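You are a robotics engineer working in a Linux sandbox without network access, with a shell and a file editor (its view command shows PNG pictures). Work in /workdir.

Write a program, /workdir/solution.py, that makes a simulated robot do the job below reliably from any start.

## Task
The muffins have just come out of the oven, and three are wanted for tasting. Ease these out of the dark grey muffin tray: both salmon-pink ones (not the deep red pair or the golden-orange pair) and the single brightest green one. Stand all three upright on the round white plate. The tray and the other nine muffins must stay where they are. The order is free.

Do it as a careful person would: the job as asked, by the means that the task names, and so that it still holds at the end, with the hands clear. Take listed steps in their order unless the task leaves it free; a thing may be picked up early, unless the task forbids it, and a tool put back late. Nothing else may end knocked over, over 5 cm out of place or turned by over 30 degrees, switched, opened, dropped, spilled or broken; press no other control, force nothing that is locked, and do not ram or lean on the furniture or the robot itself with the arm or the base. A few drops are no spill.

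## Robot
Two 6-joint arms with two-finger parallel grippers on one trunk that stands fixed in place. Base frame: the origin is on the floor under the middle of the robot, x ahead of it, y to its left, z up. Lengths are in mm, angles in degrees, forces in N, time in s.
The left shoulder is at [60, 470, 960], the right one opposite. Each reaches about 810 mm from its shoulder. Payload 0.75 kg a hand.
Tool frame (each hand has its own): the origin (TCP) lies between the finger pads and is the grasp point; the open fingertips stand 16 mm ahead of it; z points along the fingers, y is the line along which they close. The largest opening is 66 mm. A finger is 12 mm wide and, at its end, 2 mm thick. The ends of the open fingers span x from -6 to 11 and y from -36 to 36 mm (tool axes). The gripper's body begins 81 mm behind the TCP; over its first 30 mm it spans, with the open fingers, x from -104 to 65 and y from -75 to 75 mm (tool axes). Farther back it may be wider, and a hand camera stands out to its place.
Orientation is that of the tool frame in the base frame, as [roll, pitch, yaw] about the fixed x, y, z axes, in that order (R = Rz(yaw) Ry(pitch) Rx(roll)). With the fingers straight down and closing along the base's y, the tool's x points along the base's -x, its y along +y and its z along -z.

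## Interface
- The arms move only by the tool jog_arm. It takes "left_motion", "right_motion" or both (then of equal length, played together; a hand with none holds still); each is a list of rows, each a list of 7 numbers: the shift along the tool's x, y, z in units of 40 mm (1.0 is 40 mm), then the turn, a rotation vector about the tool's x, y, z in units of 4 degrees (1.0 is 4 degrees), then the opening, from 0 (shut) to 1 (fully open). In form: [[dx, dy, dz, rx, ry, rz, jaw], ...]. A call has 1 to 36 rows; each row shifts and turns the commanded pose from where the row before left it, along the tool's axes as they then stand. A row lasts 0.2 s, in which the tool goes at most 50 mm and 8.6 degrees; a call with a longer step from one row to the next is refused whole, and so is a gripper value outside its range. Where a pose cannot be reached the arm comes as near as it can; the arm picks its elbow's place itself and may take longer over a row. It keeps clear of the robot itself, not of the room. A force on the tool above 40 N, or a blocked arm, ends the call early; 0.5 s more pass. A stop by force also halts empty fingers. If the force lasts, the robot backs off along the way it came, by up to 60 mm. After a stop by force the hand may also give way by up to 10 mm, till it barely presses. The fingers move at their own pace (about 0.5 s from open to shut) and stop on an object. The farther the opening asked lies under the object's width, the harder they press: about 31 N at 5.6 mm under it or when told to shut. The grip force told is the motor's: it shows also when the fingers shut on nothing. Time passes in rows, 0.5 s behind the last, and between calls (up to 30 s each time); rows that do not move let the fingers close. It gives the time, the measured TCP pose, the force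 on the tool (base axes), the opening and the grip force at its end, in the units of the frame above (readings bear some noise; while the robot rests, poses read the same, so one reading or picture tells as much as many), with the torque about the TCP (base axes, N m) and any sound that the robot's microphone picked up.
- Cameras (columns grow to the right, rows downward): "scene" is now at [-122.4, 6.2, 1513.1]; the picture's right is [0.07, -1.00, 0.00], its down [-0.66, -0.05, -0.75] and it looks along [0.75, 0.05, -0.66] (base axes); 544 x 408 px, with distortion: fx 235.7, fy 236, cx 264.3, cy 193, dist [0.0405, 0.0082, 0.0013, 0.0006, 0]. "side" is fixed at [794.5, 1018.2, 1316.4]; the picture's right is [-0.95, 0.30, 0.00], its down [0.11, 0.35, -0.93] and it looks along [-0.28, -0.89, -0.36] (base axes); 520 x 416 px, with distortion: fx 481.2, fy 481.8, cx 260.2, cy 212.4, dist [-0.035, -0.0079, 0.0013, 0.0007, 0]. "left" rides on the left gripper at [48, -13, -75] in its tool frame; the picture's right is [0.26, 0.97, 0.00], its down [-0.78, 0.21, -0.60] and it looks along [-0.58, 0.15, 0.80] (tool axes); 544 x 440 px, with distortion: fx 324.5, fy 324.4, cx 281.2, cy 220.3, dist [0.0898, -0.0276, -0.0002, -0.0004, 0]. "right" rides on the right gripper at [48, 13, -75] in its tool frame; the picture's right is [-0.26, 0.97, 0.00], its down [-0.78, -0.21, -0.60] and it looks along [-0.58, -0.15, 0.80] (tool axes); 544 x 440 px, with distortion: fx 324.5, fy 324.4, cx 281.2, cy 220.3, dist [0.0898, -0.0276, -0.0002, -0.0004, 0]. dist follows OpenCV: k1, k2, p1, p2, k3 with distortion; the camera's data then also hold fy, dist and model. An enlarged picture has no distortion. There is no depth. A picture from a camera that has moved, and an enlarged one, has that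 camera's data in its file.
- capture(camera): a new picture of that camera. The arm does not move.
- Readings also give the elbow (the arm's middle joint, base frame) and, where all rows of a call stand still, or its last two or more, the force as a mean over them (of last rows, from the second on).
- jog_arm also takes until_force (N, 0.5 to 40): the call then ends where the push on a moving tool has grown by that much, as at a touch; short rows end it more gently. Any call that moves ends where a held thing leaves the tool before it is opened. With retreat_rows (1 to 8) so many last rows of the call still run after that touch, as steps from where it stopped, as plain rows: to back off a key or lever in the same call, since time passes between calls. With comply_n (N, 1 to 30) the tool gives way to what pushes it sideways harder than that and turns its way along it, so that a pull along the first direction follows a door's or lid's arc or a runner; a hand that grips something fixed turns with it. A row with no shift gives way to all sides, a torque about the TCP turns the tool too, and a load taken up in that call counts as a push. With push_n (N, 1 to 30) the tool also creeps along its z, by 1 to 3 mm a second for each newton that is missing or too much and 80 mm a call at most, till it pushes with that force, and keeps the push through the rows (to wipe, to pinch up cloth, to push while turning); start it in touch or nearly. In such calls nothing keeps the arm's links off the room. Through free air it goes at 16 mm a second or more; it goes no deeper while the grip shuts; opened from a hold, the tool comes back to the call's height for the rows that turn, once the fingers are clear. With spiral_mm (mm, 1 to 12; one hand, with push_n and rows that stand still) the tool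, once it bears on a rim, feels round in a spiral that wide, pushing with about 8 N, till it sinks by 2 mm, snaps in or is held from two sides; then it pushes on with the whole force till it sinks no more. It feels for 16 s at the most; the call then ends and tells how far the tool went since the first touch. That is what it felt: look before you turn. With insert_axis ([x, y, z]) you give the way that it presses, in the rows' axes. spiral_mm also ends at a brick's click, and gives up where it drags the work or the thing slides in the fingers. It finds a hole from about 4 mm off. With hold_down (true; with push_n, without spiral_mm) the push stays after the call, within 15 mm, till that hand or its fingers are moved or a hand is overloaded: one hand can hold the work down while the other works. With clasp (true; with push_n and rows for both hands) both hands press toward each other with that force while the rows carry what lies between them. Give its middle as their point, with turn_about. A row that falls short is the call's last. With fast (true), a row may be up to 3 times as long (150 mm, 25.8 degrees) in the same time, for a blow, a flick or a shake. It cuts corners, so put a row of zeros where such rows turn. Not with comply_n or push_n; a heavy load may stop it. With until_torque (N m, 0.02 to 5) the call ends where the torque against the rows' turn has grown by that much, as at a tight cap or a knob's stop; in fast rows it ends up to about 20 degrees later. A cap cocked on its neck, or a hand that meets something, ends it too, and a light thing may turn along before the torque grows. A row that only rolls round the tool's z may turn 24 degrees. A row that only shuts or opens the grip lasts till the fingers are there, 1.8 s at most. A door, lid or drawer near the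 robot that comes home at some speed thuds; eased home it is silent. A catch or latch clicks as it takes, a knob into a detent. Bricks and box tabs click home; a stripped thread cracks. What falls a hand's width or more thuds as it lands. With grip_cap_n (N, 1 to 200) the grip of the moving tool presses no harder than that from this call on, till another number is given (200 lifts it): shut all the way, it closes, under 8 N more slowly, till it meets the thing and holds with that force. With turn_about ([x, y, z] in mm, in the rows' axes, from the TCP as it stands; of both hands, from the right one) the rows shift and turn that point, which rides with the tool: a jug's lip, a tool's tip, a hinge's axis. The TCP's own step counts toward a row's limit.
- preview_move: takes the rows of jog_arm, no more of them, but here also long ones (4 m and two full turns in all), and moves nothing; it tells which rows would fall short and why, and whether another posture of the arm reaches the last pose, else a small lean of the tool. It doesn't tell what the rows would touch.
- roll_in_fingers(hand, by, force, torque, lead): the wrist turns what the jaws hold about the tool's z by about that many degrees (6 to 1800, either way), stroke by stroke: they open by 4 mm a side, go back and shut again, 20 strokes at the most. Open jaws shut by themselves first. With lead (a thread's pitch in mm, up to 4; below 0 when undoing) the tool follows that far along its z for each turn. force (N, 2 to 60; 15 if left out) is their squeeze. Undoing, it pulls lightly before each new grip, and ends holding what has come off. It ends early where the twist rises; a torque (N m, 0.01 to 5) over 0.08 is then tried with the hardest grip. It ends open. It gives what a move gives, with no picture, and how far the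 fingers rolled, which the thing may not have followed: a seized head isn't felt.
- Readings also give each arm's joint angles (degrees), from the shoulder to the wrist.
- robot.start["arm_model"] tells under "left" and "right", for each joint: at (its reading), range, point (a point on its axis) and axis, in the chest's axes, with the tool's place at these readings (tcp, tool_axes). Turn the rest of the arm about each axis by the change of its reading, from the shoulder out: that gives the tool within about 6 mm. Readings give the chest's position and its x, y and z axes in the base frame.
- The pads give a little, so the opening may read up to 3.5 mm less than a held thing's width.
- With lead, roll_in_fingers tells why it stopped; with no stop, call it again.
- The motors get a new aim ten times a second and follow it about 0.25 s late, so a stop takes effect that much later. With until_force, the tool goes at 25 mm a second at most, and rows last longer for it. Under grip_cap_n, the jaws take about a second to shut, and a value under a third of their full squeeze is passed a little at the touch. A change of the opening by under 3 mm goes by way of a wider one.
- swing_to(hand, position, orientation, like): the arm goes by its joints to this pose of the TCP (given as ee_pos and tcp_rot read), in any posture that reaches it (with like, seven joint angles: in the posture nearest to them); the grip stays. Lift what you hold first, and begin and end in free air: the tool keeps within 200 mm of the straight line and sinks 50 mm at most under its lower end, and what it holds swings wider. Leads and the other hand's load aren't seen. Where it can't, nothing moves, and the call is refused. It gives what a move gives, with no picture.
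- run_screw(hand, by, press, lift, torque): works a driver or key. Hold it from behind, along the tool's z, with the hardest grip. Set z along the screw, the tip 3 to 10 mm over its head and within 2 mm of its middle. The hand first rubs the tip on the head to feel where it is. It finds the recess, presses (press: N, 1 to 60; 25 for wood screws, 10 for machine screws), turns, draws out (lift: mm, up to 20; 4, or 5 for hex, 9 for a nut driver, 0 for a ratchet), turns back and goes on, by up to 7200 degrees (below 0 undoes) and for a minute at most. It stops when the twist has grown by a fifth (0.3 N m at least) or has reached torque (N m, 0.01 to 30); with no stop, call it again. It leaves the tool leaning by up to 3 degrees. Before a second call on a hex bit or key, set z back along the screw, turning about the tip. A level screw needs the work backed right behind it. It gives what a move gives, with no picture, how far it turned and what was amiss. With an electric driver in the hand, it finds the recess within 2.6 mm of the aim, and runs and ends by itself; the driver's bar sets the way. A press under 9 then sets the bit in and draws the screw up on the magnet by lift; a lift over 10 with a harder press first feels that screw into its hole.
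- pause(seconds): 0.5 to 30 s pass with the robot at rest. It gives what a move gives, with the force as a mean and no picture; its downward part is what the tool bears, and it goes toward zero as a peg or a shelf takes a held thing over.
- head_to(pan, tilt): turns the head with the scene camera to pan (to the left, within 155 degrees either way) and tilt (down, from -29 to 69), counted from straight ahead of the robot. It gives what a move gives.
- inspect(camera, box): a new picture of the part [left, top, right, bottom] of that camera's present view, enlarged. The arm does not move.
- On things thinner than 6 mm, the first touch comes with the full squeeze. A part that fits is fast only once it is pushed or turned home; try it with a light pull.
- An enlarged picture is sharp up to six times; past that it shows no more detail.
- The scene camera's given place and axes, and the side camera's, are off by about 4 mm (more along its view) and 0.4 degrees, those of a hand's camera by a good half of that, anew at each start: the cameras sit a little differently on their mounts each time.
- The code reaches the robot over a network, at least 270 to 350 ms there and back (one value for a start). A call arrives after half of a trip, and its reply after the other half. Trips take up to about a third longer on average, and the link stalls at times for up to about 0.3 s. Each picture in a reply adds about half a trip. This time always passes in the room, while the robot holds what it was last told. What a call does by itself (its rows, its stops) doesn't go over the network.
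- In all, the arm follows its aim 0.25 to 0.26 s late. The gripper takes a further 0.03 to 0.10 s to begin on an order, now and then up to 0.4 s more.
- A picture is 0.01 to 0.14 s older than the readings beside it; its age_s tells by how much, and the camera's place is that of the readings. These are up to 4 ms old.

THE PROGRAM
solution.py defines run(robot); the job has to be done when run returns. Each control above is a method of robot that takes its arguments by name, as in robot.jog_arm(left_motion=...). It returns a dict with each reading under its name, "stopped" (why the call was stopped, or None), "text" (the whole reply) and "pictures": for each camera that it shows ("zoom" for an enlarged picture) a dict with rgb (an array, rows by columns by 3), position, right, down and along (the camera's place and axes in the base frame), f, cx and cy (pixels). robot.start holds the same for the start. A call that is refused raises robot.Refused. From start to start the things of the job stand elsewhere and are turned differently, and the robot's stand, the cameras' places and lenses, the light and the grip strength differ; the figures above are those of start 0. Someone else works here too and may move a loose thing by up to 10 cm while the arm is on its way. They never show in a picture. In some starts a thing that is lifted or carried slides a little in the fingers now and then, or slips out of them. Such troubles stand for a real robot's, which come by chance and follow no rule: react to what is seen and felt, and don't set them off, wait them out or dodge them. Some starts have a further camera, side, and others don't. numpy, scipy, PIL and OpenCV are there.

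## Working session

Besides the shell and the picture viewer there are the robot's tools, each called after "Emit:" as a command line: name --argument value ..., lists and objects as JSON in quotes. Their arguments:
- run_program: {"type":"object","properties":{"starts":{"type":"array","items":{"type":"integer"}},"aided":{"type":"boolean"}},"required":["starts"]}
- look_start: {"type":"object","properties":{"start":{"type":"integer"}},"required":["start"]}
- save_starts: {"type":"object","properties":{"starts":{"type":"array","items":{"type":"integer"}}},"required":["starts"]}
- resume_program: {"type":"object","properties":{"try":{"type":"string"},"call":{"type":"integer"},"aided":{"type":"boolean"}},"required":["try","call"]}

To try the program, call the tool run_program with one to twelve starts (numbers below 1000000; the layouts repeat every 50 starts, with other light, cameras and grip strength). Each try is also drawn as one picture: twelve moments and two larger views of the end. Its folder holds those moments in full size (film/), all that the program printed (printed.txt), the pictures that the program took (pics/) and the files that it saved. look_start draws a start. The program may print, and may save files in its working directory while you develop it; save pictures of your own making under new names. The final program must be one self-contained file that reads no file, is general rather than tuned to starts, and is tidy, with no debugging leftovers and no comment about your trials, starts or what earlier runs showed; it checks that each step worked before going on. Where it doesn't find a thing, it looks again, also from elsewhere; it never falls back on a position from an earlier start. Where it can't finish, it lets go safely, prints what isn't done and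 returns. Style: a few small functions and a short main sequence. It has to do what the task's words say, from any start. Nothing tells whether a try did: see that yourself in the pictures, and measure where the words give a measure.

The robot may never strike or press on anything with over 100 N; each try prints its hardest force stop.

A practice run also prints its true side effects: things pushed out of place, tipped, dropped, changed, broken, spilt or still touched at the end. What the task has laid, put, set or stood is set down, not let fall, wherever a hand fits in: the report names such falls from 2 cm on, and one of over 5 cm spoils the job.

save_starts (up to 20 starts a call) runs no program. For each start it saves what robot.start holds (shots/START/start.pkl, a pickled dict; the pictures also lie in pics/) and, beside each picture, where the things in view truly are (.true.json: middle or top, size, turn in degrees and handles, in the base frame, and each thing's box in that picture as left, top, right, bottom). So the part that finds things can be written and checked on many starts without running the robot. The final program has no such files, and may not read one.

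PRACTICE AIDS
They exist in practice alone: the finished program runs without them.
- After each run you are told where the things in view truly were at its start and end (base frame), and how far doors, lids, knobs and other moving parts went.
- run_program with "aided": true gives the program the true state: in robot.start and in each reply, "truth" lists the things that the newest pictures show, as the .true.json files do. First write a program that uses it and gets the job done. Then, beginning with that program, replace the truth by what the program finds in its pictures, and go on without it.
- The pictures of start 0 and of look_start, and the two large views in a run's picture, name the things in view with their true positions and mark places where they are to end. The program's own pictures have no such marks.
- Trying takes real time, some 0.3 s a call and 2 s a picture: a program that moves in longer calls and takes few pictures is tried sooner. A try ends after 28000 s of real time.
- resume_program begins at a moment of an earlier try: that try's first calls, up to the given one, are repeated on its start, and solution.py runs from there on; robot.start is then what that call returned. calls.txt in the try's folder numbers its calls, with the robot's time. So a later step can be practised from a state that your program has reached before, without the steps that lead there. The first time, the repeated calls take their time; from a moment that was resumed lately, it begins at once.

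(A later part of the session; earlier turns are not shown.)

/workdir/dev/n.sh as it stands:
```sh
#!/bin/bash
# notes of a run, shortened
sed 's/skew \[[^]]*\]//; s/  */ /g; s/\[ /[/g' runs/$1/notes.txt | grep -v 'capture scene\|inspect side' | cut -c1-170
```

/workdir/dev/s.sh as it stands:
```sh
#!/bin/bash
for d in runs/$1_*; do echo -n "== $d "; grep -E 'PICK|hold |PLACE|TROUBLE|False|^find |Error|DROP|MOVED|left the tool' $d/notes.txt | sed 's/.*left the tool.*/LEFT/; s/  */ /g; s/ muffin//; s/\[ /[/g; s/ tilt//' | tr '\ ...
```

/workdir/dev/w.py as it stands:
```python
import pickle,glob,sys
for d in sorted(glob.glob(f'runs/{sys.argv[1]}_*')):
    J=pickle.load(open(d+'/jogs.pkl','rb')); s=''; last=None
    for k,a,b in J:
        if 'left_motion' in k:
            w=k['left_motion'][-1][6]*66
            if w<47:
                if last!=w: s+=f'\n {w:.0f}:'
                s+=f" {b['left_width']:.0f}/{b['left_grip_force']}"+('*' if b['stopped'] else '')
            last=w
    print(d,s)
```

Emit:
run_program --starts '[19,23,27,28,29,35,38,13]' --aided true

```text
start 19: the program ran to its end; ended at 225 s after 129 calls; force stops 0; side effects: none; picture: runs/019_start19/film.png
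truly, at the start (base frame, mm): pink muffin middle [530.0, 405.0, 930.0]; plate top [391.0, -68.0, 946.0], turned -158.0 degrees; pink muffin middle [528.0, 487.0, 932.0]; bright green muffin middle [611.0, 490.0, 932.0]; side plate middle [391.0, -68.0, 950.0], turned -158.0 degrees; wooden coaster middle [544.0, 216.0, 944.0], turned -94.0 degrees; cooling rack middle [670.0, -200.0, 949.0], turned -90.0 degrees; lid middle [648.0, 201.0, 1118.0], turned -70.0 degrees; soda bottle middle [648.0, 201.0, 1031.0], turned -70.0 degrees; cooker front right knob middle [377.0, 375.0, 825.0], turned to 0.0 degrees (shut 0.0, open 160.0); top drawer middle [580.0, -2.0, 803.0], slid to 0.0 (shut 0.0, open 615.0)
truly, at the end (base frame, mm): pink muffin middle [370.0, -108.0, 963.0]; plate top [391.0, -68.0, 946.0], turned -158.0 degrees; pink muffin middle [431.0, -66.0, 964.0]; bright green muffin middle [368.0, -32.0, 965.0]; cooker back left knob middle [377.0, 735.0, 825.0], turned to 0.0 degrees (shut 0.0, open 160.0); cooker oven dial middle [377.0, 600.0, 825.0], turned to 0.0 degrees (shut 0.0, open 260.0); red muffin middle [519.0, 654.0, 931.0]; cooker front left knob middle [377.0, 825.0, 825.0], turned to 0.0 degrees (shut 0.0, open 160.0); red muffin middle [524.0, 570.0, 932.0]
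truly, parts that move: cooker front right knob turns from 0 (shut) to 160 (open) degrees: 0 at the start, 0 to 0 on the way, 0 at the end; top drawer slides from 0 (shut) to 615 (open) mm: 0 at the start, 0 to 0 on the way, 0 at the end; cooker back right knob turns from 0 (shut) to 160 (open) degrees: 0 at the start, 0 to 0 on the way, 0 at the end; cooker oven dial turns from 0 (shut) to 260 (open) degrees: 0 at the start, 0 to 0 on the way, 0 at the end; cooker front left knob turns from 0 (shut) to 160 (open) degrees: 0 at the start, 0 to 0 on the way, 0 at the end; cooker back left knob turns from 0 (shut) to 160 (open) degrees: 0 at the start, 0 to 0 on the way, 0 at the end; second drawer slides from 0 (shut) to 615 (open) mm: 0 at the start, 0 to 0 on the way, 0 at the end

start 23: the program ran to its end; ended at 245 s after 128 calls; force stops 0; side effects: none; picture: runs/019_start23/film.png
truly, at the start (base frame, mm): pink muffin middle [730.0, 505.0, 930.0]; plate top [576.0, 15.0, 946.0], turned -72.0 degrees; pink muffin middle [728.0, 587.0, 932.0]; bright green muffin middle [811.0, 590.0, 932.0]; side plate middle [576.0, 15.0, 950.0], turned -72.0 degrees
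truly, at the end (base frame, mm): pink muffin middle [566.0, -23.0, 963.0]; plate top [576.0, 15.0, 946.0], turned -72.0 degrees; pink muffin middle [612.0, 31.0, 964.0]; bright green muffin middle [543.0, 41.0, 965.0]
truly, parts that move: cooker front right knob turns from 0 (shut) to 160 (open) degrees: 0 at the start, 0 to 0 on the way, 0 at the end; cooker back right knob turns from 0 (shut) to 160 (open) degrees: 0 at the start, 0 to 0 on the way, 0 at the end; top drawer slides from 0 (shut) to 615 (open) mm: 0 at the start, 0 to 0 on the way, 0 at the end; second drawer slides from 0 (shut) to 615 (open) mm: 0 at the start, 0 to 0 on the way, 0 at the end; cooker oven dial turns from 0 (shut) to 260 (open) degrees: 0 at the start, 0 to 0 on the way, 0 at the end

start 27: the program ran to its end; ended at 200 s after 116 calls; force stops 0; side effects: none; picture: runs/019_start27/film.png
truly, at the start (base frame, mm): pink muffin middle [530.0, 505.0, 930.0]; plate top [393.0, 132.0, 946.0], turned 175.0 degrees; pink muffin middle [528.0, 587.0, 932.0]; bright green muffin middle [611.0, 590.0, 932.0]; side plate middle [393.0, 132.0, 950.0], turned 175.0 degrees; wooden coaster middle [544.0, 316.0, 944.0], turned -94.0 degrees; lid middle [648.0, 301.0, 1118.0], turned -70.0 degrees; soda bottle middle [648.0, 301.0, 1031.0], turned -70.0 degrees; cooker front right knob middle [377.0, 475.0, 825.0], turned to 0.0 degrees (shut 0.0, open 160.0); cooling rack middle [670.0, -100.0, 949.0], turned -90.0 degrees; cooker back right knob middle [377.0, 565.0, 825.0], turned to 0.0 degrees (shut 0.0, open 160.0); pale green muffin middle [614.0, 507.0, 932.0]; large burner crown middle [540.0, 557.0, 892.0], turned -90.0 degrees; top drawer middle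 [580.0, 98.0, 803.0], slid to 0.0 (shut 0.0, open 615.0)
truly, at the end (base frame, mm): pink muffin middle [384.0, 92.0, 963.0]; plate top [393.0, 132.0, 946.0], turned 175.0 degrees; pink muffin middle [431.0, 146.0, 964.0]; bright green muffin middle [364.0, 164.0, 965.0]; cooker oven dial middle [377.0, 700.0, 825.0], turned to 0.0 degrees (shut 0.0, open 260.0); cooker back right knob middle [377.0, 565.0, 825.0], turned to 0.0 degrees (shut 0.0, open 160.0); red muffin middle [525.0, 671.0, 932.0]; red muffin middle [521.0, 755.0, 931.0]; cooker back left knob middle [377.0, 835.0, 825.0], turned to 0.0 degrees (shut 0.0, open 160.0); cooker front right knob middle [377.0, 475.0, 825.0], turned to 0.0 degrees (shut 0.0, open 160.0)
truly, parts that move: cooker front right knob turns from 0 (shut) to 160 (open) degrees: 0 at the start, 0 to 0 on the way, 0 at the end; cooker back right knob turns from 0 (shut) to 160 (open) degrees: 0 at the start, 0 to 0 on the way, 0 at the end; top drawer slides from 0 (shut) to 615 (open) mm: 0 at the start, 0 to 0 on the way, 0 at the end; cooker oven dial turns from 0 (shut) to 260 (open) degrees: 0 at the start, 0 to 0 on the way, 0 at the end; cooker back left knob turns from 0 (shut) to 160 (open) degrees: 0 at the start, 0 to 0 on the way, 0 at the end; second drawer slides from 0 (shut) to 615 (open) mm: 0 at the start, 0 to 0 on the way, 0 at the end

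start 28: the program ran to its end; ended at 212 s after 118 calls; force stops 0; side effects: none; picture: runs/019_start28/film.png
truly, at the start (base frame, mm): pink muffin middle [580.0, 555.0, 930.0]; plate top [409.0, 93.0, 946.0], turned 5.0 degrees; pink muffin middle [578.0, 637.0, 932.0]; bright green muffin middle [661.0, 640.0, 932.0]; side plate middle [409.0, 93.0, 950.0], turned 5.0 degrees; wooden coaster middle [594.0, 366.0, 944.0], turned -94.0 degrees; lid middle [698.0, 351.0, 1118.0], turned -70.0 degrees; soda bottle middle [698.0, 351.0, 1031.0], turned -70.0 degrees; cooker front right knob middle [427.0, 525.0, 825.0], turned to 0.0 degrees (shut 0.0, open 160.0)
truly, at the end (base frame, mm): pink muffin middle [395.0, 53.0, 963.0]; plate top [409.0, 93.0, 946.0], turned 5.0 degrees; pink muffin middle [451.0, 102.0, 965.0]; bright green muffin middle [378.0, 127.0, 964.0]; cooker oven dial middle [427.0, 750.0, 825.0], turned to 0.0 degrees (shut 0.0, open 260.0); cooker back right knob middle [427.0, 615.0, 825.0], turned to 0.0 degrees (shut 0.0, open 160.0)
truly, parts that move: cooker front right knob turns from 0 (shut) to 160 (open) degrees: 0 at the start, 0 to 0 on the way, 0 at the end; cooker back right knob turns from 0 (shut) to 160 (open) degrees: 0 at the start, 0 to 0 on the way, 0 at the end; cooker oven dial turns from 0 (shut) to 260 (open) degrees: 0 at the start, 0 to 0 on the way, 0 at the end; top drawer slides from 0 (shut) to 615 (open) mm: 0 at the start, 0 to 0 on the way, 0 at the end; second drawer slides from 0 (shut) to 615 (open) mm: 0 at the start, 0 to 0 on the way, 0 at the end

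start 29: the program ran to its end; ended at 224 s after 119 calls; force stops 0; side effects: none; picture: runs/019_start29/film.png
truly, at the start (base frame, mm): pink muffin middle [580.0, 605.0, 930.0]; plate top [468.0, 84.0, 946.0], turned -88.0 degrees; pink muffin middle [578.0, 687.0, 932.0]; bright green muffin middle [661.0, 690.0, 932.0]; side plate middle [468.0, 84.0, 950.0], turned -88.0 degrees; wooden coaster middle [594.0, 416.0, 944.0], turned -94.0 degrees; lid middle [698.0, 401.0, 1118.0], turned -70.0 degrees; soda bottle middle [698.0, 401.0, 1031.0], turned -70.0 degrees; top drawer middle [630.0, 198.0, 803.0], slid to 0.0 (shut 0.0, open 615.0)
truly, at the end (base frame, mm): pink muffin middle [456.0, 42.0, 963.0]; plate top [468.0, 84.0, 946.0], turned -88.0 degrees; pink muffin middle [507.0, 94.0, 965.0]; bright green muffin middle [433.0, 112.0, 965.0]; cooker back right knob middle [427.0, 665.0, 825.0], turned to 0.0 degrees (shut 0.0, open 160.0); cooker oven dial middle [428.0, 800.0, 825.0], turned to 0.0 degrees (shut 0.0, open 260.0)
truly, parts that move: top drawer slides from 0 (shut) to 615 (open) mm: 0 at the start, 0 to 0 on the way, 0 at the end; cooker back right knob turns from 0 (shut) to 160 (open) degrees: 0 at the start, 0 to 0 on the way, 0 at the end; cooker oven dial turns from 0 (shut) to 260 (open) degrees: 0 at the start, 0 to 0 on the way, 0 at the end; second drawer slides from 0 (shut) to 615 (open) mm: 0 at the start, 0 to 0 on the way, 0 at the end

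start 35: the program ran to its end; ended at 193 s after 104 calls; force stops 2, the hardest at 40 N; side effects: muffin is still touched; picture: runs/019_start35/film.png
truly, at the start (base frame, mm): pink muffin middle [630.0, 605.0, 930.0]; plate top [479.0, 126.0, 946.0], turned -116.0 degrees; pink muffin middle [628.0, 687.0, 932.0]; bright green muffin middle [711.0, 690.0, 932.0]; side plate middle [479.0, 126.0, 950.0], turned -116.0 degrees; wooden coaster middle [644.0, 416.0, 944.0], turned -94.0 degrees
truly, at the end (base frame, mm): pink muffin middle [472.0, 82.0, 963.0]; plate top [479.0, 126.0, 946.0], turned -116.0 degrees; pink muffin middle [515.0, 138.0, 964.0]; bright green muffin middle [700.0, 688.0, 974.0]; muffin tin middle [711.0, 733.0, 925.0], turned -88.0 degrees; pale green muffin middle [717.0, 608.0, 932.0]; pan support middle [755.0, 664.0, 895.0], turned -90.0 degrees; yellow muffin middle [709.0, 775.0, 932.0]; large burner cap middle [640.0, 657.0, 901.0], turned -90.0 degrees; orange muffin middle [797.0, 695.0, 932.0]; large burner crown middle [640.0, 657.0, 892.0], turned -90.0 degrees; red muffin middle [626.0, 771.0, 932.0]; orange muffin middle [800.0, 611.0, 932.0]; olive green muffin middle [793.0, 779.0, 932.0]; yellow muffin middle [706.0, 858.0, 932.0]; red muffin middle [622.0, 855.0, 931.0]
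truly, parts that move: cooker front right knob turns from 0 (shut) to 160 (open) degrees: 0 at the start, 0 to 0 on the way, 0 at the end; cooker back right knob turns from 0 (shut) to 160 (open) degrees: 0 at the start, 0 to 0 on the way, 0 at the end; top drawer slides from 0 (shut) to 615 (open) mm: 0 at the start, 0 to 0 on the way, 0 at the end; second drawer slides from 0 (shut) to 615 (open) mm: 0 at the start, 0 to 0 on the way, 0 at the end
Trouble with the green muffin: the arm was stopped in row 4 (left hand): the force on the tool passed its limit at 40 N (the readings are from after the stop); the commanded pose is now the measured one.
Stopped: the arm was stopped in row 3 (left hand): the force on the tool passed its limit at 40 N (the readings are from after the stop); the commanded pose is now the measured one.
Not done: the green muffin does not stand upright on the plate.

start 38: the program ran to its end; ended at 167 s after 88 calls; force stops 3, the hardest at 40 N; side effects: none; picture: runs/019_start38/film.png
truly, at the start (base frame, mm): pink muffin middle [480.0, 355.0, 930.0]; plate top [328.0, -170.0, 946.0], turned -162.0 degrees; pink muffin middle [478.0, 437.0, 932.0]; bright green muffin middle [561.0, 440.0, 932.0]; red muffin middle [475.0, 521.0, 932.0]; red muffin middle [471.0, 605.0, 931.0]; large burner cap middle [490.0, 407.0, 901.0], turned -90.0 degrees; muffin tin middle [559.0, 482.0, 925.0], turned -88.0 degrees; large burner crown middle [490.0, 407.0, 892.0], turned -90.0 degrees; yellow muffin middle [558.0, 524.0, 932.0]; side plate middle [328.0, -170.0, 950.0], turned -162.0 degrees; pale green muffin middle [564.0, 357.0, 932.0]; yellow muffin middle [555.0, 607.0, 932.0]; pan support middle [605.0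, 414.0, 895.0], turned -90.0 degrees; cooker back right knob middle [327.0, 415.0, 825.0], turned to 0.0 degrees (shut 0.0, open 160.0); cooker oven dial middle [328.0, 550.0, 825.0], turned to 0.0 degrees (shut 0.0, open 260.0)
truly, at the end (base frame, mm): pink muffin middle [305.0, -204.0, 963.0]; plate top [327.0, -169.0, 946.0], turned -160.0 degrees; pink muffin middle [369.0, -176.0, 964.0]; bright green muffin middle [562.0, 440.0, 932.0]; side plate middle [327.0, -169.0, 950.0], turned -160.0 degrees; cooling rack middle [620.0, -250.0, 949.0], turned -90.0 degrees; top drawer middle [530.0, -52.0, 803.0], slid to 0.0 (shut 0.0, open 615.0); wooden coaster middle [494.0, 166.0, 944.0], turned -94.0 degrees; soda bottle middle [598.0, 151.0, 1031.0], turned -70.0 degrees; second drawer middle [530.0, -52.0, 653.0], slid to 0.0 (shut 0.0, open 615.0); lid middle [598.0, 151.0, 1118.0], turned -70.0 degrees; recipe sheet middle [715.0, 82.0, 998.0], its own corners [[666.0, 149.0, 940.0], [690.0, 3.0, 941.0], [765.0, 15.0, 1055.0], [745.0, 162.0, 1053.0]], 60% lying open
truly, parts that move: cooker back right knob turns from 0 (shut) to 160 (open) degrees: 0 at the start, 0 to 0 on the way, 0 at the end; cooker oven dial turns from 0 (shut) to 260 (open) degrees: 0 at the start, 0 to 0 on the way, 0 at the end; cooker front right knob turns from 0 (shut) to 160 (open) degrees: 0 at the start, 0 to 0 on the way, 0 at the end; cooker back left knob turns from 0 (shut) to 160 (open) degrees: 0 at the start, 0 to 0 on the way, 0 at the end; cooker front left knob turns from 0 (shut) to 160 (open) degrees: 0 at the start, 0 to 0 on the way, 0 at the end; top drawer slides from 0 (shut) to 615 (open) mm: 0 at the start, 0 to 0 on the way, 0 at the end; second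 drawer slides from 0 (shut) to 615 (open) mm: 0 at the start, 0 to 0 on the way, 0 at the end
Trouble with a pink muffin: the arm was stopped in row 3 (left hand): the force on the tool passed its limit at 40 N (the readings are from after the stop); the commanded pose is now the measured one.
Trouble with a pink muffin: the arm was stopped in row 3 (left hand): the force on the tool passed its limit at 40 N (the readings are from after the stop); the commanded pose is now the measured one.
Stopped: the arm was stopped in row 3 (left hand): the force on the tool passed its limit at 40 N (the readings are from after the stop); the commanded pose is now the measured one.
Not done: a pink muffin does not stand upright on the plate.
Not done: the green muffin does not stand upright on the plate.

start 13: the program ran to its end; ended at 228 s after 126 calls; force stops 0; side effects: none; picture: runs/019_start13/film.png
truly, at the start (base frame, mm): pink muffin middle [480.0, 355.0, 930.0]; plate top [345.0, -180.0, 946.0], turned 70.0 degrees; pink muffin middle [478.0, 437.0, 932.0]; bright green muffin middle [561.0, 440.0, 932.0]; red muffin middle [475.0, 521.0, 932.0]; red muffin middle [471.0, 605.0, 931.0]; large burner cap middle [490.0, 407.0, 901.0], turned -90.0 degrees; muffin tin middle [559.0, 482.0, 925.0], turned -88.0 degrees; large burner crown middle [490.0, 407.0, 892.0], turned -90.0 degrees; yellow muffin middle [558.0, 524.0, 932.0]; pale green muffin middle [564.0, 357.0, 932.0]; yellow muffin middle [555.0, 607.0, 932.0]; side plate middle [345.0, -180.0, 950.0], turned 70.0 degrees; pan support middle [605.0, 414.0, 895.0], turned -90.0 degrees; cooker back right knob middle [327.0, 415.0, 825.0], turned to 0.0 degrees (shut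 0.0, open 160.0); cooker oven dial middle [328.0, 550.0, 825.0], turned to 0.0 degrees (shut 0.0, open 260.0)
truly, at the end (base frame, mm): pink muffin middle [322.0, -215.0, 963.0]; plate top [345.0, -180.0, 946.0], turned 70.0 degrees; pink muffin middle [390.0, -185.0, 964.0]; bright green muffin middle [330.0, -140.0, 965.0]; cooker back left knob middle [327.0, 685.0, 825.0], turned to 0.0 degrees (shut 0.0, open 160.0); cooker front left knob middle [327.0, 775.0, 825.0], turned to 0.0 degrees (shut 0.0, open 160.0); red muffin middle [471.0, 604.0, 931.0]; cooker oven dial middle [328.0, 550.0, 825.0], turned to 0.0 degrees (shut 0.0, open 260.0); small burner cap middle [493.0, 693.0, 901.0], turned -90.0 degrees; red muffin middle [475.0, 520.0, 932.0]
truly, parts that move: cooker back right knob turns from 0 (shut) to 160 (open) degrees: 0 at the start, 0 to 0 on the way, 0 at the end; cooker oven dial turns from 0 (shut) to 260 (open) degrees: 0 at the start, 0 to 0 on the way, 0 at the end; cooker front right knob turns from 0 (shut) to 160 (open) degrees: 0 at the start, 0 to 0 on the way, 0 at the end; cooker back left knob turns from 0 (shut) to 160 (open) degrees: 0 at the start, 0 to 0 on the way, 0 at the end; cooker front left knob turns from 0 (shut) to 160 (open) degrees: 0 at the start, 0 to 0 on the way, 0 at the end; top drawer slides from 0 (shut) to 615 (open) mm: 0 at the start, 0 to 0 on the way, 0 at the end; second drawer slides from 0 (shut) to 615 (open) mm: 0 at the start, 0 to 0 on the way, 0 at the end
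```

```bash
cd /workdir && python3 dev/w.py 019; dev/n.sh 019_start35 | tail -18 | cut -c1-150; echo; dev/n.sh 019_start38 | tail -28| cut -c1-150; python3 - <<'E'
import pickle,numpy as np
np.set_printoptions(precision=1,suppress=True,linewidth=200)
for s,n in (('35',7),('38',14)):
  J=pickle.load(open(f'runs/019_start{s}/jogs.pkl','rb'))
  for i,(k,a,b) in enumerate(J[-n:]):
        r=np.array(k['left_motion'])
        print(b['time_s'],len(r),r[:,:3].sum(0)*40,r[:,3:6].sum(0)*4,b['left_joint angles'],b['left_ee_pos'],b['left_tcp_rot'][1],b['left_contact_force'],(b['stopped'] or '')[:20])
  print(b['text'][-900:])
E
```

```text
runs/019_start13 
 35: 43/3.4 43/2.3 43/2.7 43/1.9 43/2.6 43/2.4 43/2.8 43/2.7 43/2.9 43/2.6
 35: 46/2.6 46/2.3 45/2.5 45/2.6 45/2.6 45/2.0 45/2.1 45/2.1 46/2.2
 35: 45/2.1 44/2.5 44/2.7 44/2.0 44/2.4 44/2.6 44/2.6
runs/019_start19 
 35: 41/3.5 41/3.1 41/3.3 41/3.8 41/3.0 41/2.8 41/3.1 41/3.5
 35: 49/2.3 46/2.1 46/2.2 46/2.7 46/2.3 46/2.2 46/2.7 46/2.3 46/2.5
 35: 45/3.0 44/2.6 44/2.2 44/3.0 44/3.2 44/2.4 44/2.4 44/2.4
runs/019_start23 
 35: 41/4.1 41/3.1 41/3.1 41/2.8 41/3.3 41/3.1 41/3.5 41/3.3
 35: 46/2.3 46/2.0 46/2.3 43/2.5 43/2.1 43/2.4 43/2.2 43/3.0
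 35: 42/2.8 41/2.8 41/1.6 41/1.9 41/1.9 41/1.7 41/2.2 41/1.9 41/1.9 41/2.3
runs/019_start27 
 35: 47/2.0 43/2.8 43/2.3 43/2.7 43/2.5 43/2.8 43/2.6
 35: 50/1.9 46/2.4 46/2.9 46/2.3 46/2.2 46/2.4 47/3.0
 35: 46/2.5 46/2.0 46/2.1 46/1.5 46/2.1 46/2.3 46/2.3
runs/019_start28 
 35: 42/3.5 42/3.4 42/3.2 42/3.1 42/3.2 42/3.1 42/3.0
 35: 49/1.8 46/2.1 46/3.1 46/2.2 46/2.2 46/2.6 46/2.6 46/2.4
 35: 41/4.7 41/3.8 41/3.4 41/2.9 41/3.1 41/3.1 41/3.3 41/3.5
runs/019_start29 
 35: 47/1.8 46/1.8 46/2.4 46/2.0 46/2.2 46/2.0 46/1.9
 35: 50/1.7 40/4.0 40/4.1 40/3.5 40/3.5 40/3.9 40/3.5 40/4.0
 35: 45/3.4 45/2.9 45/2.5 45/1.5 45/2.3 45/2.6 45/2.3 45/2.6
runs/019_start35 
 35: 42/2.5 42/2.5 42/2.2 42/2.2 42/2.4 42/2.7 42/2.6 42/2.7
 35: 46/3.3 47/1.5 47/1.9 47/2.1 47/2.5 47/2.4 47/2.3 47/2.4
 35: 46/2.5 46/2.3 46/2.2* 46/2.1*
runs/019_start38 
 35: 47/1.7 44/2.8 44/3.0 44/2.1 44/2.5 44/2.3 44/2.3 44/2.9
 35: 47/2.5 46/1.9 46/2.0 46/2.1 46/1.9 46/2.1 46/2.0 46/2.2 46/2.3 46/3.0
tray [707.3 696.7 939.7] [-0.1 -0.4 0.8] good 29 0.77 shift [-0.4 -0.3 -0.3]
casts 3 1.0
muffin [707.6 696.7 940.2] off [-4.7 -2.1 10.1]
 move l [704.8 695.7 950.2] err [0.6 -0.7 -4.6] F [-28.0 -10.7 -2.4] w 59.8 g 0.2 t 178.7 
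 [34] capture left 
tray [707.7 697.1 940.2] [-0.0 -0.3 0.9] good 25 0.72 shift [-0.0 -0.3 -0.1]
casts 3 1.5
muffin [707.8 696.9 940.4] off [-3.0 -1.0 5.2]
 move l [711.2 698.1 937.4] err [2.9 1.2 3.5] F [-31.9 -11.9 -2.6] w 59.2 g 0.1 t 181.5 
 depth [6.7 0.2 0.5]
 move l [713.6 698.9 929.4] err [3.2 2.0 7.4] F [-0.8 -1.0 11.0] w 53.4 g 0.1 t 184.9 
 depth [9.8 0.8 -3.6]
 grip [717.1 700.9 932.7] F [5.5 3.0 11.2] w 45.7 g 2.5 t 187.6 
 hold [10.1 0.6 -7.7]
 move l [712.1 698.4 970.4] err [-1.1 1.1 -9.9] F [-32.7 -13.0 -7.6] w 45.6 g 2.3 t 190.3 
 move l [698.4 693.7 988.4] err [8.1 3.9 -18.8] F [-32.5 -12.2 -8.0] w 45.6 g 2.2 t 191.8 stopped in row 4 (left hand): the force on the tool passed i
TROUBLE the arm was stopped in row 4 (left hand): the force on the tool passed its limit at 40 N (the readings are from after the stop); the commanded
 move l [687.6 690.9 999.6] err [14.2 6.0 -19.7] F [-31.6 -12.5 -9.0] w 45.6 g 2.1 t 193.2 stopped in row 3 (left hand): the force on the tool passed 

 [23] capture left 
tray [477.9 438.3 939.8] [0.5 0.2 1.1] good 31 0.82 shift [0.5 0.3 -0.3]
casts 5 1.4
muffin [477.8 438.4 940.1] off [-1.8 -0.9 9.5]
 move l [478.0 438.4 937.1] err [0.7 0.5 2.3] F [-3.4 0.4 8.5] w 59.6 g 0.0 t 134.1 
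 depth [0.9 0.6 -0.7]
 move l [479.4 438.3 929.1] err [2.7 0.7 5.5] F [1.0 1.7 18.6] w 54.7 g 0.0 t 136.2 
 depth [4.3 0.9 -5.5]
 grip [481.7 438.6 930.5] F [-1.5 2.2 8.0] w 46.6 g 2.5 t 138.4 
 hold [3.8 0.5 -9.6]
 move l [479.0 438.3 970.1] err [1.1 0.5 -5.0] F [0.7 0.0 -10.7] w 46.4 g 1.9 t 141.0 
 move l [467.9 439.2 988.1] err [0.7 0.2 2.8] F [12.6 -0.4 -2.3] w 46.4 g 2.0 t 142.8 
 move l [471.1 358.0 992.1] err [0.0 -0.2 0.4] F [-14.4 4.4 -6.2] w 46.4 g 2.1 t 144.9 
 move l [360.9 -154.8 1011.3] err [-2.9 -0.1 -6.2] F [-9.6 21.5 -4.4] w 46.4 g 1.9 t 150.3 
 move l [360.9 -154.8 1011.3] err [-1.2 -1.6 3.0] F [1.9 -4.3 -6.8] w 46.4 g 2.1 t 151.7 
head score 0.45
 [25] inspect scene 
head good 0.8
plate moved [-0.0 0.2 0.0]
PLACE tilt 40
 move l [366.5 -168.5 984.3] err [1.1 -0.0 0.9] F [-15.8 27.7 -5.5] w 46.4 g 2.0 t 156.2 
 move l [368.7 -173.0 969.3] err [1.3 -2.5 5.9] F [-14.5 30.7 -6.6] w 46.4 g 2.2 t 158.4 
 move l [368.7 -173.0 969.3] err [0.2 -0.2 5.3] F [18.0 -33.9 6.3] w 46.1 g 2.3 t 160.0 
 move l [368.7 -173.0 969.3] err [1.4 -1.1 4.1] F [-14.7 29.4 -5.6] w 46.1 g 3.0 t 161.6 
 grip [370.0 -174.0 967.7] F [-10.5 18.7 -2.6] w 66.3 g 0.1 t 163.8 
 move l [362.2 -159.5 1014.3] err [4.3 -11.5 -33.4] F [-15.5 31.1 -7.2] w 66.3 g 0.0 t 165.2 stopped in row 3 (left hand): the force on the tool passe
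TROUBLE the arm was stopped in row 3 (left hand): the force on the tool passed its limit at 40 N (the readings are from after the stop); the commanded
 move l [357.8 -152.9 1010.9] err [7.2 -12.4 -18.4] F [-13.8 28.6 -8.5] w 66.3 g 0.2 t 166.5 stopped in row 3 (left hand): the force on the tool passe
178.7 3 [2.4 2.7 7.2] [-0.1  0.6 -0.6] [-20.5, 47.0, 0.0, 43.0, 5.4, 54.1, 3.5] [699.6, 693.1, 960.4] 35.3 [-28.0, -10.7, -2.4] 
181.5 6 [ 0.5 -2.3 14. ] [-0.1 -0.6  0.4] [-20.6, 49.4, 0.0, 39.7, 5.2, 54.0, 3.8] [708.1, 697.3, 955.6] 36.3 [-31.9, -11.9, -2.6] 
184.9 6 [ 9.8  1.8 12.3] [-0.3  1.1  0.4] [-20.5, 49.9, 0.0, 39.7, 4.9, 52.8, 3.7] [710.7, 698.8, 951.5] 36.9 [-0.8, -1.0, 11.0] 
187.6 6 [0. 0. 0.] [0. 0. 0.] [-20.4, 50.2, 0.0, 39.8, 4.6, 52.6, 3.8] [711.1, 698.7, 947.4] 36.7 [5.5, 3.0, 11.2] 
190.3 9 [-25.3  -1.4 -37.2] [-0.1  0.1 -0.5] [-20.5, 50.9, 0.0, 32.6, 4.3, 61.1, 4.4] [705.5, 697.5, 975.4] 34.9 [-32.7, -13.0, -7.6] 
191.8 6 [-14.9  -9.5 -48.5] [ 0.6 -2.6  0.2] [-20.6, 48.9, 0.0, 34.5, 4.7, 61.1, 4.4] [700.9, 695.7, 984.5] 34.8 [-32.5, -12.2, -8.0] stopped in row 4 (le
193.2 6 [-15.3  -3.9 -61.8] [ 0.2 -2.3  0.1] [-20.7, 46.9, 0.0, 36.4, 4.8, 60.9, 4.2] [696.2, 695.0, 994.8] 35.1 [-31.6, -12.5, -9.0] stopped in row 3 (le
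, -151.2]
left_contact_force: [-31.6, -12.5, -9.0]
left_ft_torque: [0.03, -0.14, -0.01]
left_width: 45.6
left_grip_force: 2.1
left_joint angles: [-20.7, 46.9, 0.0, 36.4, 4.8, 60.9, 4.2]
left_elbow: [301.9, 561.1, 1121.1]
right_ee_pos: [194.6, -698.3, 1168.1]
right_tcp_rot: [180.0, 10.7, 119.9]
right_contact_force: [-0.6, -0.8, -0.4]
right_ft_torque: [-0.01, -0.01, -0.01]
right_width: 66.0
right_grip_force: 0.1
right_joint angles: [-59.4, -21.3, 0.0, 91.2, -0.2, 99.4, 0.7]
right_elbow: [32.0, -422.2, 1262.1]
left joints allow a turn about the tool's z of: [180.0, -170.0]
chest position: [0.1, 0.0, 960.0]
chest axes: [[1.0, 0.0, 0.0], [0.0, 1.0, 0.0], [0.0, 0.0, 1.0]]
head pan, tilt: [19.9, 37.9]
stops so far: 2, the hardest at 40 N
stopped in row 3 (left hand): the force on the tool passed its limit at 40 N (the readings are from after the stop); the commanded pose is now the measured one
136.2 6 [ 2.6 -1.2 10.3] [0.2 0.4 0.3] [3.0, 1.5, 0.0, 113.2, 3.9, 41.6, -0.7] [479.4, 439.1, 950.4] 23.7 [1.0, 1.7, 18.6] 
138.4 6 [0. 0. 0.] [0. 0. 0.] [3.1, 2.1, 0.0, 113.2, 3.8, 41.6, -0.5] [479.1, 438.7, 946.3] 23.1 [-1.5, 2.2, 8.0] 
141.0 9 [-24.8  -0.9 -52.8] [ 0.1 -1.9 -0.4] [2.8, 0.0, 0.0, 108.2, 4.0, 50.1, -0.5] [477.9, 439.0, 981.0] 21.7 [0.7, 0.0, -10.7] 
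142.8 5 [  5.6  -2.4 -24.1] [-0.3 -0.2 -0.3] [3.1, -4.1, 0.0, 108.1, 3.2, 53.0, 0.8] [466.0, 439.6, 1006.7] 22.9 [12.6, -0.4, -2.3] 
144.9 6 [ -9.  -80.7  14.8] [ 4.3  2.1 10.2] [14.2, -0.8, 0.0, 103.9, 2.9, 54.5, 1.6] [468.8, 358.4, 1008.4] 22.3 [-14.4, 4.4, -6.2] 
150.3 23 [-149.9 -461.2  137. ] [ 28.1 -14.3  42.4] [63.8, 46.6, 0.0, 34.1, 2.7, 58.7, 1.6] [354.9, -148.4, 1019.4] 40.4 [-9.6, 21.5, -4.4] 
151.7 3 [-25.8   1.1 -32.8] [ 0.2 -4.2 -0.5] [63.7, 46.3, 0.0, 33.5, 2.9, 58.3, 1.7] [356.5, -149.6, 1028.5] 41.7 [1.9, -4.3, -6.8] 
156.2 6 [29.5  4.9 56.9] [-0.1  1.9  0.1] [63.5, 50.1, 0.0, 32.3, 3.3, 55.0, 1.4] [364.3, -161.6, 999.3] 42.4 [-15.8, 27.7, -5.5] 
158.4 7 [ 6.7 -2.9 14.5] [ 0.1 -0.   0.1] [63.6, 52.1, 0.0, 30.9, 3.2, 53.7, 1.4] [366.6, -168.4, 989.2] 43.2 [-14.5, 30.7, -6.6] 
160.0 4 [-14.   -1.9 -21.4] [ 0.1 -1.4  0.3] [63.7, 51.3, 0.0, 32.2, 2.9, 53.4, 1.5] [365.4, -166.2, 988.6] 42.9 [18.0, -33.9, 6.3] 
161.6 4 [18.1  5.2 22.5] [-0.1  2.3 -0.8] [63.5, 52.1, 0.0, 31.1, 3.7, 53.9, 1.3] [366.8, -167.1, 987.4] 42.7 [-14.7, 29.4, -5.6] 
163.8 6 [0. 0. 0.] [0. 0. 0.] [63.4, 52.8, 0.0, 30.3, 3.7, 54.7, 1.3] [366.8, -167.1, 981.8] 42.0 [-10.5, 18.7, -2.6] 
165.2 9 [-43.2  -9.9 -74.3] [ 0.1 -3.5  0.6] [63.6, 50.8, 0.0, 31.8, 3.5, 54.8, 1.5] [363.2, -164.0, 995.0] 42.4 [-15.5, 31.1, -7.2] stopped in row 3 (le
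166.5 6 [-24.2  -2.2 -61.4] [ 0.1 -2.4  0.1] [63.5, 48.4, 0.0, 34.4, 3.6, 54.5, 1.4] [361.7, -158.3, 1006.6] 42.6 [-13.8, 28.6, -8.5] stopped in row 3 (le
, 42.6, 121.2]
left_contact_force: [-13.8, 28.6, -8.5]
left_ft_torque: [-0.08, -0.16, -0.01]
left_width: 66.3
left_grip_force: 0.2
left_joint angles: [63.5, 48.4, 0.0, 34.4, 3.6, 54.5, 1.4]
left_elbow: [179.8, 235.2, 1115.9]
right_ee_pos: [189.3, -698.7, 1166.6]
right_tcp_rot: [179.7, 10.2, 119.2]
right_contact_force: [0.0, -0.1, 0.2]
right_ft_torque: [-0.04, -0.02, 0.01]
right_width: 66.0
right_grip_force: 0.1
right_joint angles: [-60.7, -21.5, 0.0, 91.6, 0.3, 99.8, 0.1]
right_elbow: [31.4, -421.0, 1260.5]
left joints allow a turn about the tool's z of: [170.0, -170.0]
chest position: [0.0, 0.1, 960.0]
chest axes: [[1.0, 0.0, 0.0], [0.0, 1.0, 0.0], [0.0, 0.0, 1.0]]
head pan, tilt: [19.9, 38.0]
stops so far: 3, the hardest at 40 N
stopped in row 3 (left hand): the force on the tool passed its limit at 40 N (the readings are from after the stop); the commanded pose is now the measured one
```

```bash
cd /workdir && cat > dev/f.py <<'E'
import pickle,numpy as np,glob,sys
bins=[10,20,25,30,35,40,45,50,55,60,70,80,130]
print(' '*12,*[f'{b:3d}' for b in bins[:-1]])
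for f in sorted(glob.glob(f'runs/{sys.argv[1]}_*/jogs.pkl')):
    J=pickle.load(open(f,'rb'))
    e=np.array([b['left_joint angles'][3] for k,a,b in J]); F=np.array([np.linalg.norm(b['left_contact_force']) for k,a,b in J])
    if not len(e): continue
    print(f'{f[5:-9]:12}',*[f'{F[(e>=a)&(e<b)].max():3.0f}' if ((e>=a)&(e<b)).any() else '  .' for a,b in zip(bins,bins[1:])], 'stops', [(b['left_joint angles'][3]) for k,a,b in J if 'force' in (b['stopped'] or '')])
E
python3 dev/f.py '01[1-9]'; dev/s.sh 019
```

```text
              10  20  25  30  35  40  45  50  55  60  70  80
011_start2    19   .  31  33  37  26  32  27  24  25   2  15 stops []
011_start7     .   .   .  32  32  31  28  25  23  30  18  14 stops [61.7]
012_start0     .   .   .   .   .   .  27   .   .  26   7  14 stops []
012_start13    .   .   .  33  23  28   7   .   .  20   .  20 stops []
012_start15    .   .   .   .   .   .  22  30  23   .  17  20 stops []
012_start23    .   .   .   8  30  35  21   .   .  18   .  13 stops []
012_start3     .   .   .   .   .  12  32  28  13  28  23  22 stops []
012_start7     .   .   .   .   .   .  26  24   .  23  21  17 stops []
013_start13    .   .   .   .   .   .   .   .   .  22   .  19 stops []
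013_start3     .   .   .   .   .   .   .   .   .  25  22  20 stops []
013_start32    .   .   .   .   .   .   .   .   .   .   .  22 stops []
013_start6     .   .   .   .   .   .   .   .  27  25  22  23 stops []
013_start7     .   .   .   .   .   .   .   .   .   .  13  14 stops []
013_start9     .   4   .   .   .   .   .   .   .  22   .  21 stops []
014_start0     .  22  34  39  33  32  29  27  28  26  23  14 stops []
014_start1     .   .   .   .  38  35  30  23  28  23  24  15 stops []
014_start2     .   .   .   .  32  37  29  22  28  22  21  18 stops []
014_start4     .   .   .   .   .  22   .   5   .  19  21  14 stops []
014_start5     .   .   .   .   .   .  27  24  14  22  17  22 stops []
014_start8     .   .   .   .   .  34  24   7  22  23  20  17 stops []
015_start5     .   .   .   .  24  29  32  28  28  23  21  20 stops []
015_start9     .   3   .   .   .   .   .   .   .  25  24  26 stops []
016_start11    .   .  34  40  39  35  33  11  12  23  23  16 stops []
016_start23   16   9  26  35  34  37  24   .   .  20  20  17 stops []
016_start4     .   .   .   .   8  29  27  17   .  20  21  20 stops []
017_start10   21  27  37   .   .  30  26  25  27  22  23  18 stops []
017_start12    .  21  38  35   .  31  30  26   .  22  22  21 stops []
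017_start14   24  32  37   .   .  29  26   6  21  24  21  20 stops []
017_start16    .   .   .  27  34  31  32  27  26  23  22  15 stops []
018_start18    .   .   .   .  31  33  30  26  26  22  20  20 stops []
018_start19    .   .   .   .  33  30  29   .  26  22  18  21 stops []
018_start20    .   .   .  36  25  30  31  20   .  21  22  19 stops []
018_start21    .   .   .   .  33  34  31  34  25  28  23  21 stops []
018_start22    .   .   .   .   .  30  24  21  22  25  23  22 stops []
018_start24    .   .   .   .  28  34  31  10  29  28  24  21 stops []
018_start25    .   .   .   .   .  32  24   8   8  25  20  19 stops []
018_start26    .   .   .   .  22  31  31  27  28   .  20  17 stops []
019_start13    .   .  32  37  32  29   .   .   .  21  23  20 stops []
019_start19    .   .   .   .  36  30  27   .  24  24   .  22 stops []
019_start23   27   9  31  32  37  33   6   .   .  21  20  17 stops []
019_start27    .   .   .   .   .   .   .  28  24  25  20  20 stops []
019_start28    .   .   .   .   .  33  21   7  10  23  21  20 stops []
019_start29    .   .   .   .  36  32  30  27  27  27  25  21 stops []
019_start35    .   .   .  36  35  35  32  29  30  24  21  20 stops [34.5, 36.4]
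019_start38    .   .  30  39  35   .   .   .   .  24   .  20 stops [30.5, 31.8, 34.4]
== runs/019_start13 PICK 0 22; hold [4.5 1.3 -10.1];PLACE 45;PICK 1 22; hold [4.3 -0.1 -8.8];PLACE 45;PICK 5 10; hold [1.0 -1.1 -8.9];PLACE 30;30 1.0;26 1.0;22 1.0;
== runs/019_start19 PICK 0 10; hold [0.9 -0.7 -14.5];PLACE 27;PICK 1 10; hold [1.2 -0.2 -10.2];PLACE 28;PICK 5 10; hold [1.5 0.3 -10.6];PLACE 13;25 1.0;25 1.0;27 1.0;
== runs/019_start23 PICK 0 33; hold [9.9 -0.1 -7.6];PLACE 41;PICK 1 35; hold [9.4 0.7 -6.7];PLACE 42;PICK 5 56; hold [3.4 -2.1 -27.4];PLACE 56;28 1.0;31 1.0;23 1.0;
== runs/019_start27 PICK 0 10; hold [1.0 -0.4 -10.9];PLACE 10;PICK 1 10; hold [2.9 0.9 -10.0];PLACE 10;PICK 5 10; hold [1.4 -0.6 -10.4];PLACE 10;34 1.0;21 1.0;34 1.0;
== runs/019_start28 PICK 0 10; hold [2.6 -0.9 -12.8];PLACE 10;PICK 1 10; hold [0.9 -0.6 -9.4];PLACE 10;PICK 5 21; hold [3.8 -1.0 -11.7];PLACE 21;31 1.0;27 1.0;19 1.0;
== runs/019_start29 PICK 0 10; hold [1.6 1.2 -10.6];PLACE 11;PICK 1 10; hold [0.5 -0.1 -9.6];PLACE 12;PICK 5 24; hold [5.6 -0.0 -11.0];PLACE 24;37 1.0;21 1.0;30 1.0;
== runs/019_start35 PICK 0 12; hold [1.5 -0.0 -14.0];PLACE 12;PICK 1 17; hold [2.1 0.3 -11.3];PLACE 17;PICK 5 34; hold [10.1 0.6 -7.7];TROUBLE the arm was stopped in row 4 (left hand): the force on the tool passed its limit at 40 N (the readings are from after the stop); the commanded pose is now the measured one;31 1.0;37 1.0;31 1.0;
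== runs/019_start38 PICK 0 20; hold [4.0 0.5 -8.7];PLACE 40;TROUBLE the arm was stopped in row 3 (left hand): the force on the tool passed its limit at 40 N (the readings are from after the stop); the commanded pose is now the measured one;PICK 1 20; hold [3.8 0.5 -9.6];PLACE 40;TROUBLE the arm was stopped in row 3 (left hand): the force on the tool passed its limit at 40 N (the readings are from after the stop); the commanded pose is now the measured one;29 1.0;
```

```bash
cd /workdir && dev/n.sh 019_start23 | grep -A42 'PICK 5' | cut -c1-150; python3 - <<'E'
import pickle,numpy as np
np.set_printoptions(precision=1,suppress=True,linewidth=200)
J=pickle.load(open(f'runs/019_start23/jogs.pkl','rb'))
for i,(k,a,b) in enumerate(J[-28:-10]):
        r=np.array(k['left_motion'])
        print(b['time_s'],len(r),r[:,:3].sum(0)*40,r[:,3:6].sum(0)*4,b['left_joint angles'],b['left_ee_pos'],b['left_tcp_rot'][1],b['left_contact_force'],(b['stopped'] or '')[:20])
E
python3 - <<'E'
import json,glob,collections
c=collections.defaultdict(list)
for s in range(40):
    for f in glob.glob(f'/workdir/shots/{s}/pics/*.true.json'):
        t=json.load(open(f)); t=t if isinstance(t,list) else t.get('things',t)
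        g=[x for x in t if x['name']=='bright green muffin']; p=[x for x in t if x['name']=='plate']
        if g and p: c[s]=(g[0].get('centre') or g[0].get('middle'))[:2]+p[0]['top'][:2]
print({k:[int(x) for x in v] for k,v in c.items()})
E
```

```text
PICK 5 tilt 56
 move l [786.2 585.6 988.8] err [1.3 -0.1 -2.0] F [6.4 2.4 6.5] w 59.5 g 0.0 t 178.3 
 [30] capture left 
tray [816.3 590.8 933.8] [-0.3 -0.1 -0.2] good 24 0.69 shift [0.1 -0.4 3.6]
casts 6 1.6
muffin [816.0 591.1 931.4] off [-29.2 -1.0 55.2]
 move l [802.4 589.0 959.4] err [-0.0 3.3 -1.7] F [-25.4 -5.7 -0.2] w 59.5 g 0.0 t 180.9 
 [31] capture left 
tray [816.3 591.3 931.4] [-0.3 -0.4 0.3] good 31 0.55 shift [-1.4 -0.1 -1.0]
casts 5 1.2
muffin [817.5 590.8 932.1] off [-14.7 3.9 25.6]
 move l [810.9 589.7 948.1] err [1.1 0.6 -0.6] F [-31.1 -3.8 -2.8] w 59.5 g 0.1 t 183.4 
 [32] capture left 
tray [817.7 591.2 932.1] [0.1 -0.4 -0.1] good 25 0.51 shift [-0.2 -1.3 -0.1]
casts 3 0.8
muffin [818.2 591.2 932.5] off [-6.3 0.2 15.0]
 move l [815.3 590.8 942.5] err [0.6 2.7 4.8] F [-8.0 -2.5 2.1] w 59.5 g 0.0 t 185.8 
 [33] capture left 
tray [818.2 591.6 932.5] [0.1 -0.2 -0.5] good 24 0.47 shift [-0.4 2.6 -1.1]
casts 3 1.0
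muffin [818.2 590.3 933.3] off [-1.8 3.3 13.9]
 move l [823.1 591.1 930.3] err [-2.7 0.5 6.7] F [-1.8 1.5 6.9] w 59.6 g 0.0 t 189.1 
 depth [2.4 0.9 3.7]
 move l [826.1 591.5 922.3] err [-0.1 0.7 43.3] F [-8.5 0.4 19.5] w 54.3 g 0.2 t 191.4 
 depth [8.0 0.7 32.3]
 grip [821.9 588.8 905.9] F [7.9 2.2 2.9] w 41.5 g 2.8 t 194.6 
 hold [3.4 -2.1 -27.4]
 move l [824.1 591.2 963.3] err [-11.5 2.5 5.3] F [-6.6 -1.0 1.8] w 41.4 g 2.8 t 198.1 
 move l [808.3 588.7 981.3] err [-0.0 0.5 1.1] F [26.3 5.0 0.8] w 41.4 g 1.6 t 199.8 
 move l [722.1 501.9 986.5] err [-5.2 -1.9 3.7] F [-3.3 -0.1 -8.4] w 41.4 g 1.9 t 202.2 
 move l [722.1 501.9 986.5] err [1.0 -1.3 9.7] F [-20.2 -1.5 -2.8] w 41.4 g 1.9 t 203.7 
 move l [722.1 501.9 986.5] err [-0.2 0.8 -2.6] F [-0.8 -0.9 3.2] w 41.4 g 1.7 t 205.2 
 move l [533.5 61.1 1000.2] err [2.5 1.8 -0.7] F [-12.6 11.8 -2.8] w 41.4 g 2.2 t 210.4 
head score 0.45
 [35] inspect scene 
head good 0.86
plate moved [-0.0 0.1 0.0]
PLACE tilt 56
 move l [544.8 51.3 973.2] err [-0.2 -0.7 -1.5] F [-11.8 11.3 1.5] w 41.4 g 1.9 t 215.2 
 move l [548.6 48.0 958.2] err [0.4 -2.0 4.9] F [-1.0 -1.6 9.2] w 41.3 g 1.9 t 217.3 
 move l [548.6 48.0 958.2] err [0.8 -1.1 2.8] F [-0.2 0.2 8.1] w 41.3 g 2.3 t 219.1 
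 grip [548.8 48.8 951.8] F [0.9 0.6 2.9] w 66.1 g 0.2 t 221.3 
 move l [537.2 57.9 1003.2] err [-0.2 -1.8 4.9] F [3.4 -1.7 -8.1] w 66.1 g 0.1 t 224.0 
159.5 3 [25.7 -2.7 31.1] [0.  3.5 0.2] [37.7, 47.4, 0.0, 33.6, 0.8, 59.4, -1.1] [600.8, 49.6, 1012.1] 39.7 [3.1, -1.8, 6.4] 
161.0 3 [-4.2 -0.4 -2.9] [-0.1 -0.4  0.1] [37.8, 48.6, 0.0, 31.6, 0.5, 60.4, -1.1] [602.5, 48.1, 1010.5] 39.5 [6.8, -4.5, 6.0] 
163.9 10 [  59.3  -33.2 -175.8] [ 1.9 17.7  2.3] [40.7, 28.7, 0.0, 41.8, 0.3, 89.4, -0.6] [474.2, 112.2, 1107.0] 20.1 [7.5, -4.8, -2.9] 
172.3 20 [ -8.2 419.3  79.5] [-17.5  -1.7 -40.2] [-3.4, 37.2, 0.0, 37.7, 1.0, 81.6, -1.0] [657.1, 502.2, 1057.7] 23.5 [-27.2, -1.7, -11.7] 
174.6 7 [-65.1  72.3  52.4] [ -4.1 -18.6  -5. ] [-9.3, 45.3, 0.0, 32.1, 0.3, 61.0, -0.8] [731.9, 579.7, 1045.2] 41.7 [-27.0, -4.6, -6.6] 
178.3 9 [ 8.9 -4.8 65.3] [  0.4 -11.6   0.5] [-9.2, 48.6, 0.0, 40.8, 0.8, 36.9, -1.6] [776.4, 583.7, 998.2] 53.7 [6.4, 2.4, 6.5] 
180.9 6 [10.3  5.8 28.7] [-0.2 -1.3 -0.5] [-9.6, 54.4, 0.0, 35.8, 1.5, 35.3, -2.1] [791.2, 590.5, 969.1] 54.6 [-25.4, -5.7, -0.2] 
183.4 4 [ 5.3 -5.4 13.2] [0.4 0.7 0.1] [-9.3, 59.0, 0.0, 28.7, 1.3, 37.7, -1.4] [800.9, 588.6, 958.9] 54.5 [-31.1, -3.8, -2.8] 
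185.8 4 [2.3 4.6 5.5] [0.2 0.2 0.6] [-9.6, 61.9, 0.0, 23.2, 2.1, 40.2, -2.8] [804.7, 591.7, 958.6] 54.7 [-8.0, -2.5, 2.1] 
189.1 8 [11.2 -6.1 13.8] [-0.6  0.7 -0.3] [-9.2, 65.6, 0.0, 17.9, 0.8, 42.0, -1.3] [809.2, 589.9, 948.4] 54.6 [-1.8, 1.5, 6.9] 
191.4 7 [11.  -1.1  9.8] [-0.3  0.5  0.1] [-9.1, 66.7, 0.0, 12.3, 0.3, 42.7, -0.4] [814.1, 590.4, 976.2] 58.4 [-8.5, 0.4, 19.5] 
194.6 6 [0. 0. 0.] [0. 0. 0.] [-8.9, 70.6, 0.0, 12.9, 0.2, 43.6, -0.4] [811.0, 587.1, 917.6] 53.0 [7.9, 2.2, 2.9] 
198.1 13 [-46.8   6.9 -43.5] [-0.4 -1.5  0.1] [-9.3, 64.7, 0.0, 13.2, -0.2, 48.2, -1.1] [801.6, 591.8, 980.1] 54.0 [-6.6, -1.0, 1.8] 
199.8 4 [-34.4  -4.9 -33.7] [ 0.5 -2.8 -0.4] [-9.0, 60.1, 0.0, 19.7, 0.0, 46.2, -0.5] [797.2, 587.4, 993.9] 54.1 [26.3, 5.0, 0.8] 
202.2 7 [ 56.  -76.7 -77.6] [5.4 0.3 3.4] [-2.6, 28.2, 0.0, 77.0, 0.2, 20.3, -0.7] [705.6, 499.4, 1001.6] 54.5 [-3.3, -0.1, -8.4] 
203.7 3 [11.9  3.9 15.8] [-0.2  1.7 -0.1] [-2.7, 28.9, 0.0, 75.1, 0.7, 20.7, -1.3] [711.6, 500.1, 1007.4] 55.3 [-20.2, -1.5, -2.8] 
205.2 3 [15.   1.1  6.1] [-0.1  2.  -0.2] [-3.0, 29.8, 0.0, 75.1, 1.3, 21.4, -1.8] [710.7, 502.2, 995.4] 53.7 [-0.8, -0.9, 3.2] 
210.4 21 [   2.2 -460.   -44. ] [36.1 -1.1 24.9] [40.6, 21.8, 0.0, 85.1, -0.3, 19.2, -0.9] [527.4, 70.1, 1011.0] 53.8 [-12.6, 11.8, -2.8] 
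{0: [761, 540, 544, -57], 1: [661, 540, 454, -5], 2: [661, 690, 445, 204], 3: [661, 640, 414, 27], 4: [661, 590, 435, 21], 5: [611, 590, 376, 18], 6: [711, 640, 503, 175], 7: [661, 590, 441, 132], 8: [661, 640, 440, 91], 9: [561, 440, 332, -118], 10: [661, 640, 431, 194], 11: [761, 540, 538, 8], 12: [611, 640, 399, 29], 13: [561, 440, 345, -180], 14: [661, 640, 401, 162], 15: [561, 740, 324, 124], 16: [711, 640, 476, 86], 17: [661, 690, 439, 166], 18: [661, 690, 447, 166], 19: [611, 490, 391, -68], 20: [661, 440, 441, -79], 21: [661, 690, 427, 111], 22: [661, 690, 411, 123], 23: [811, 590, 576, 15], 24: [661, 690, 424, 112], 25: [661, 640, 417, 124], 26: [711, 590, 463, 107], 27: [611, 590, 393, 132], 28: [661, 640, 409, 93], 29: [661, 690, 468, 84], 30: [611, 590, 373, 27], 31: [561, 440, 318, -120], 32: [561, 540, 367, 81], 33: [711, 640, 476, 131], 34: [611, 690, 378, 186], 35: [711, 690, 479, 126], 36: [611, 490, 380, -33], 37: [661, 590, 415, 111], 38: [561, 440, 328, -170], 39: [611, 640, 383, 138]}
```

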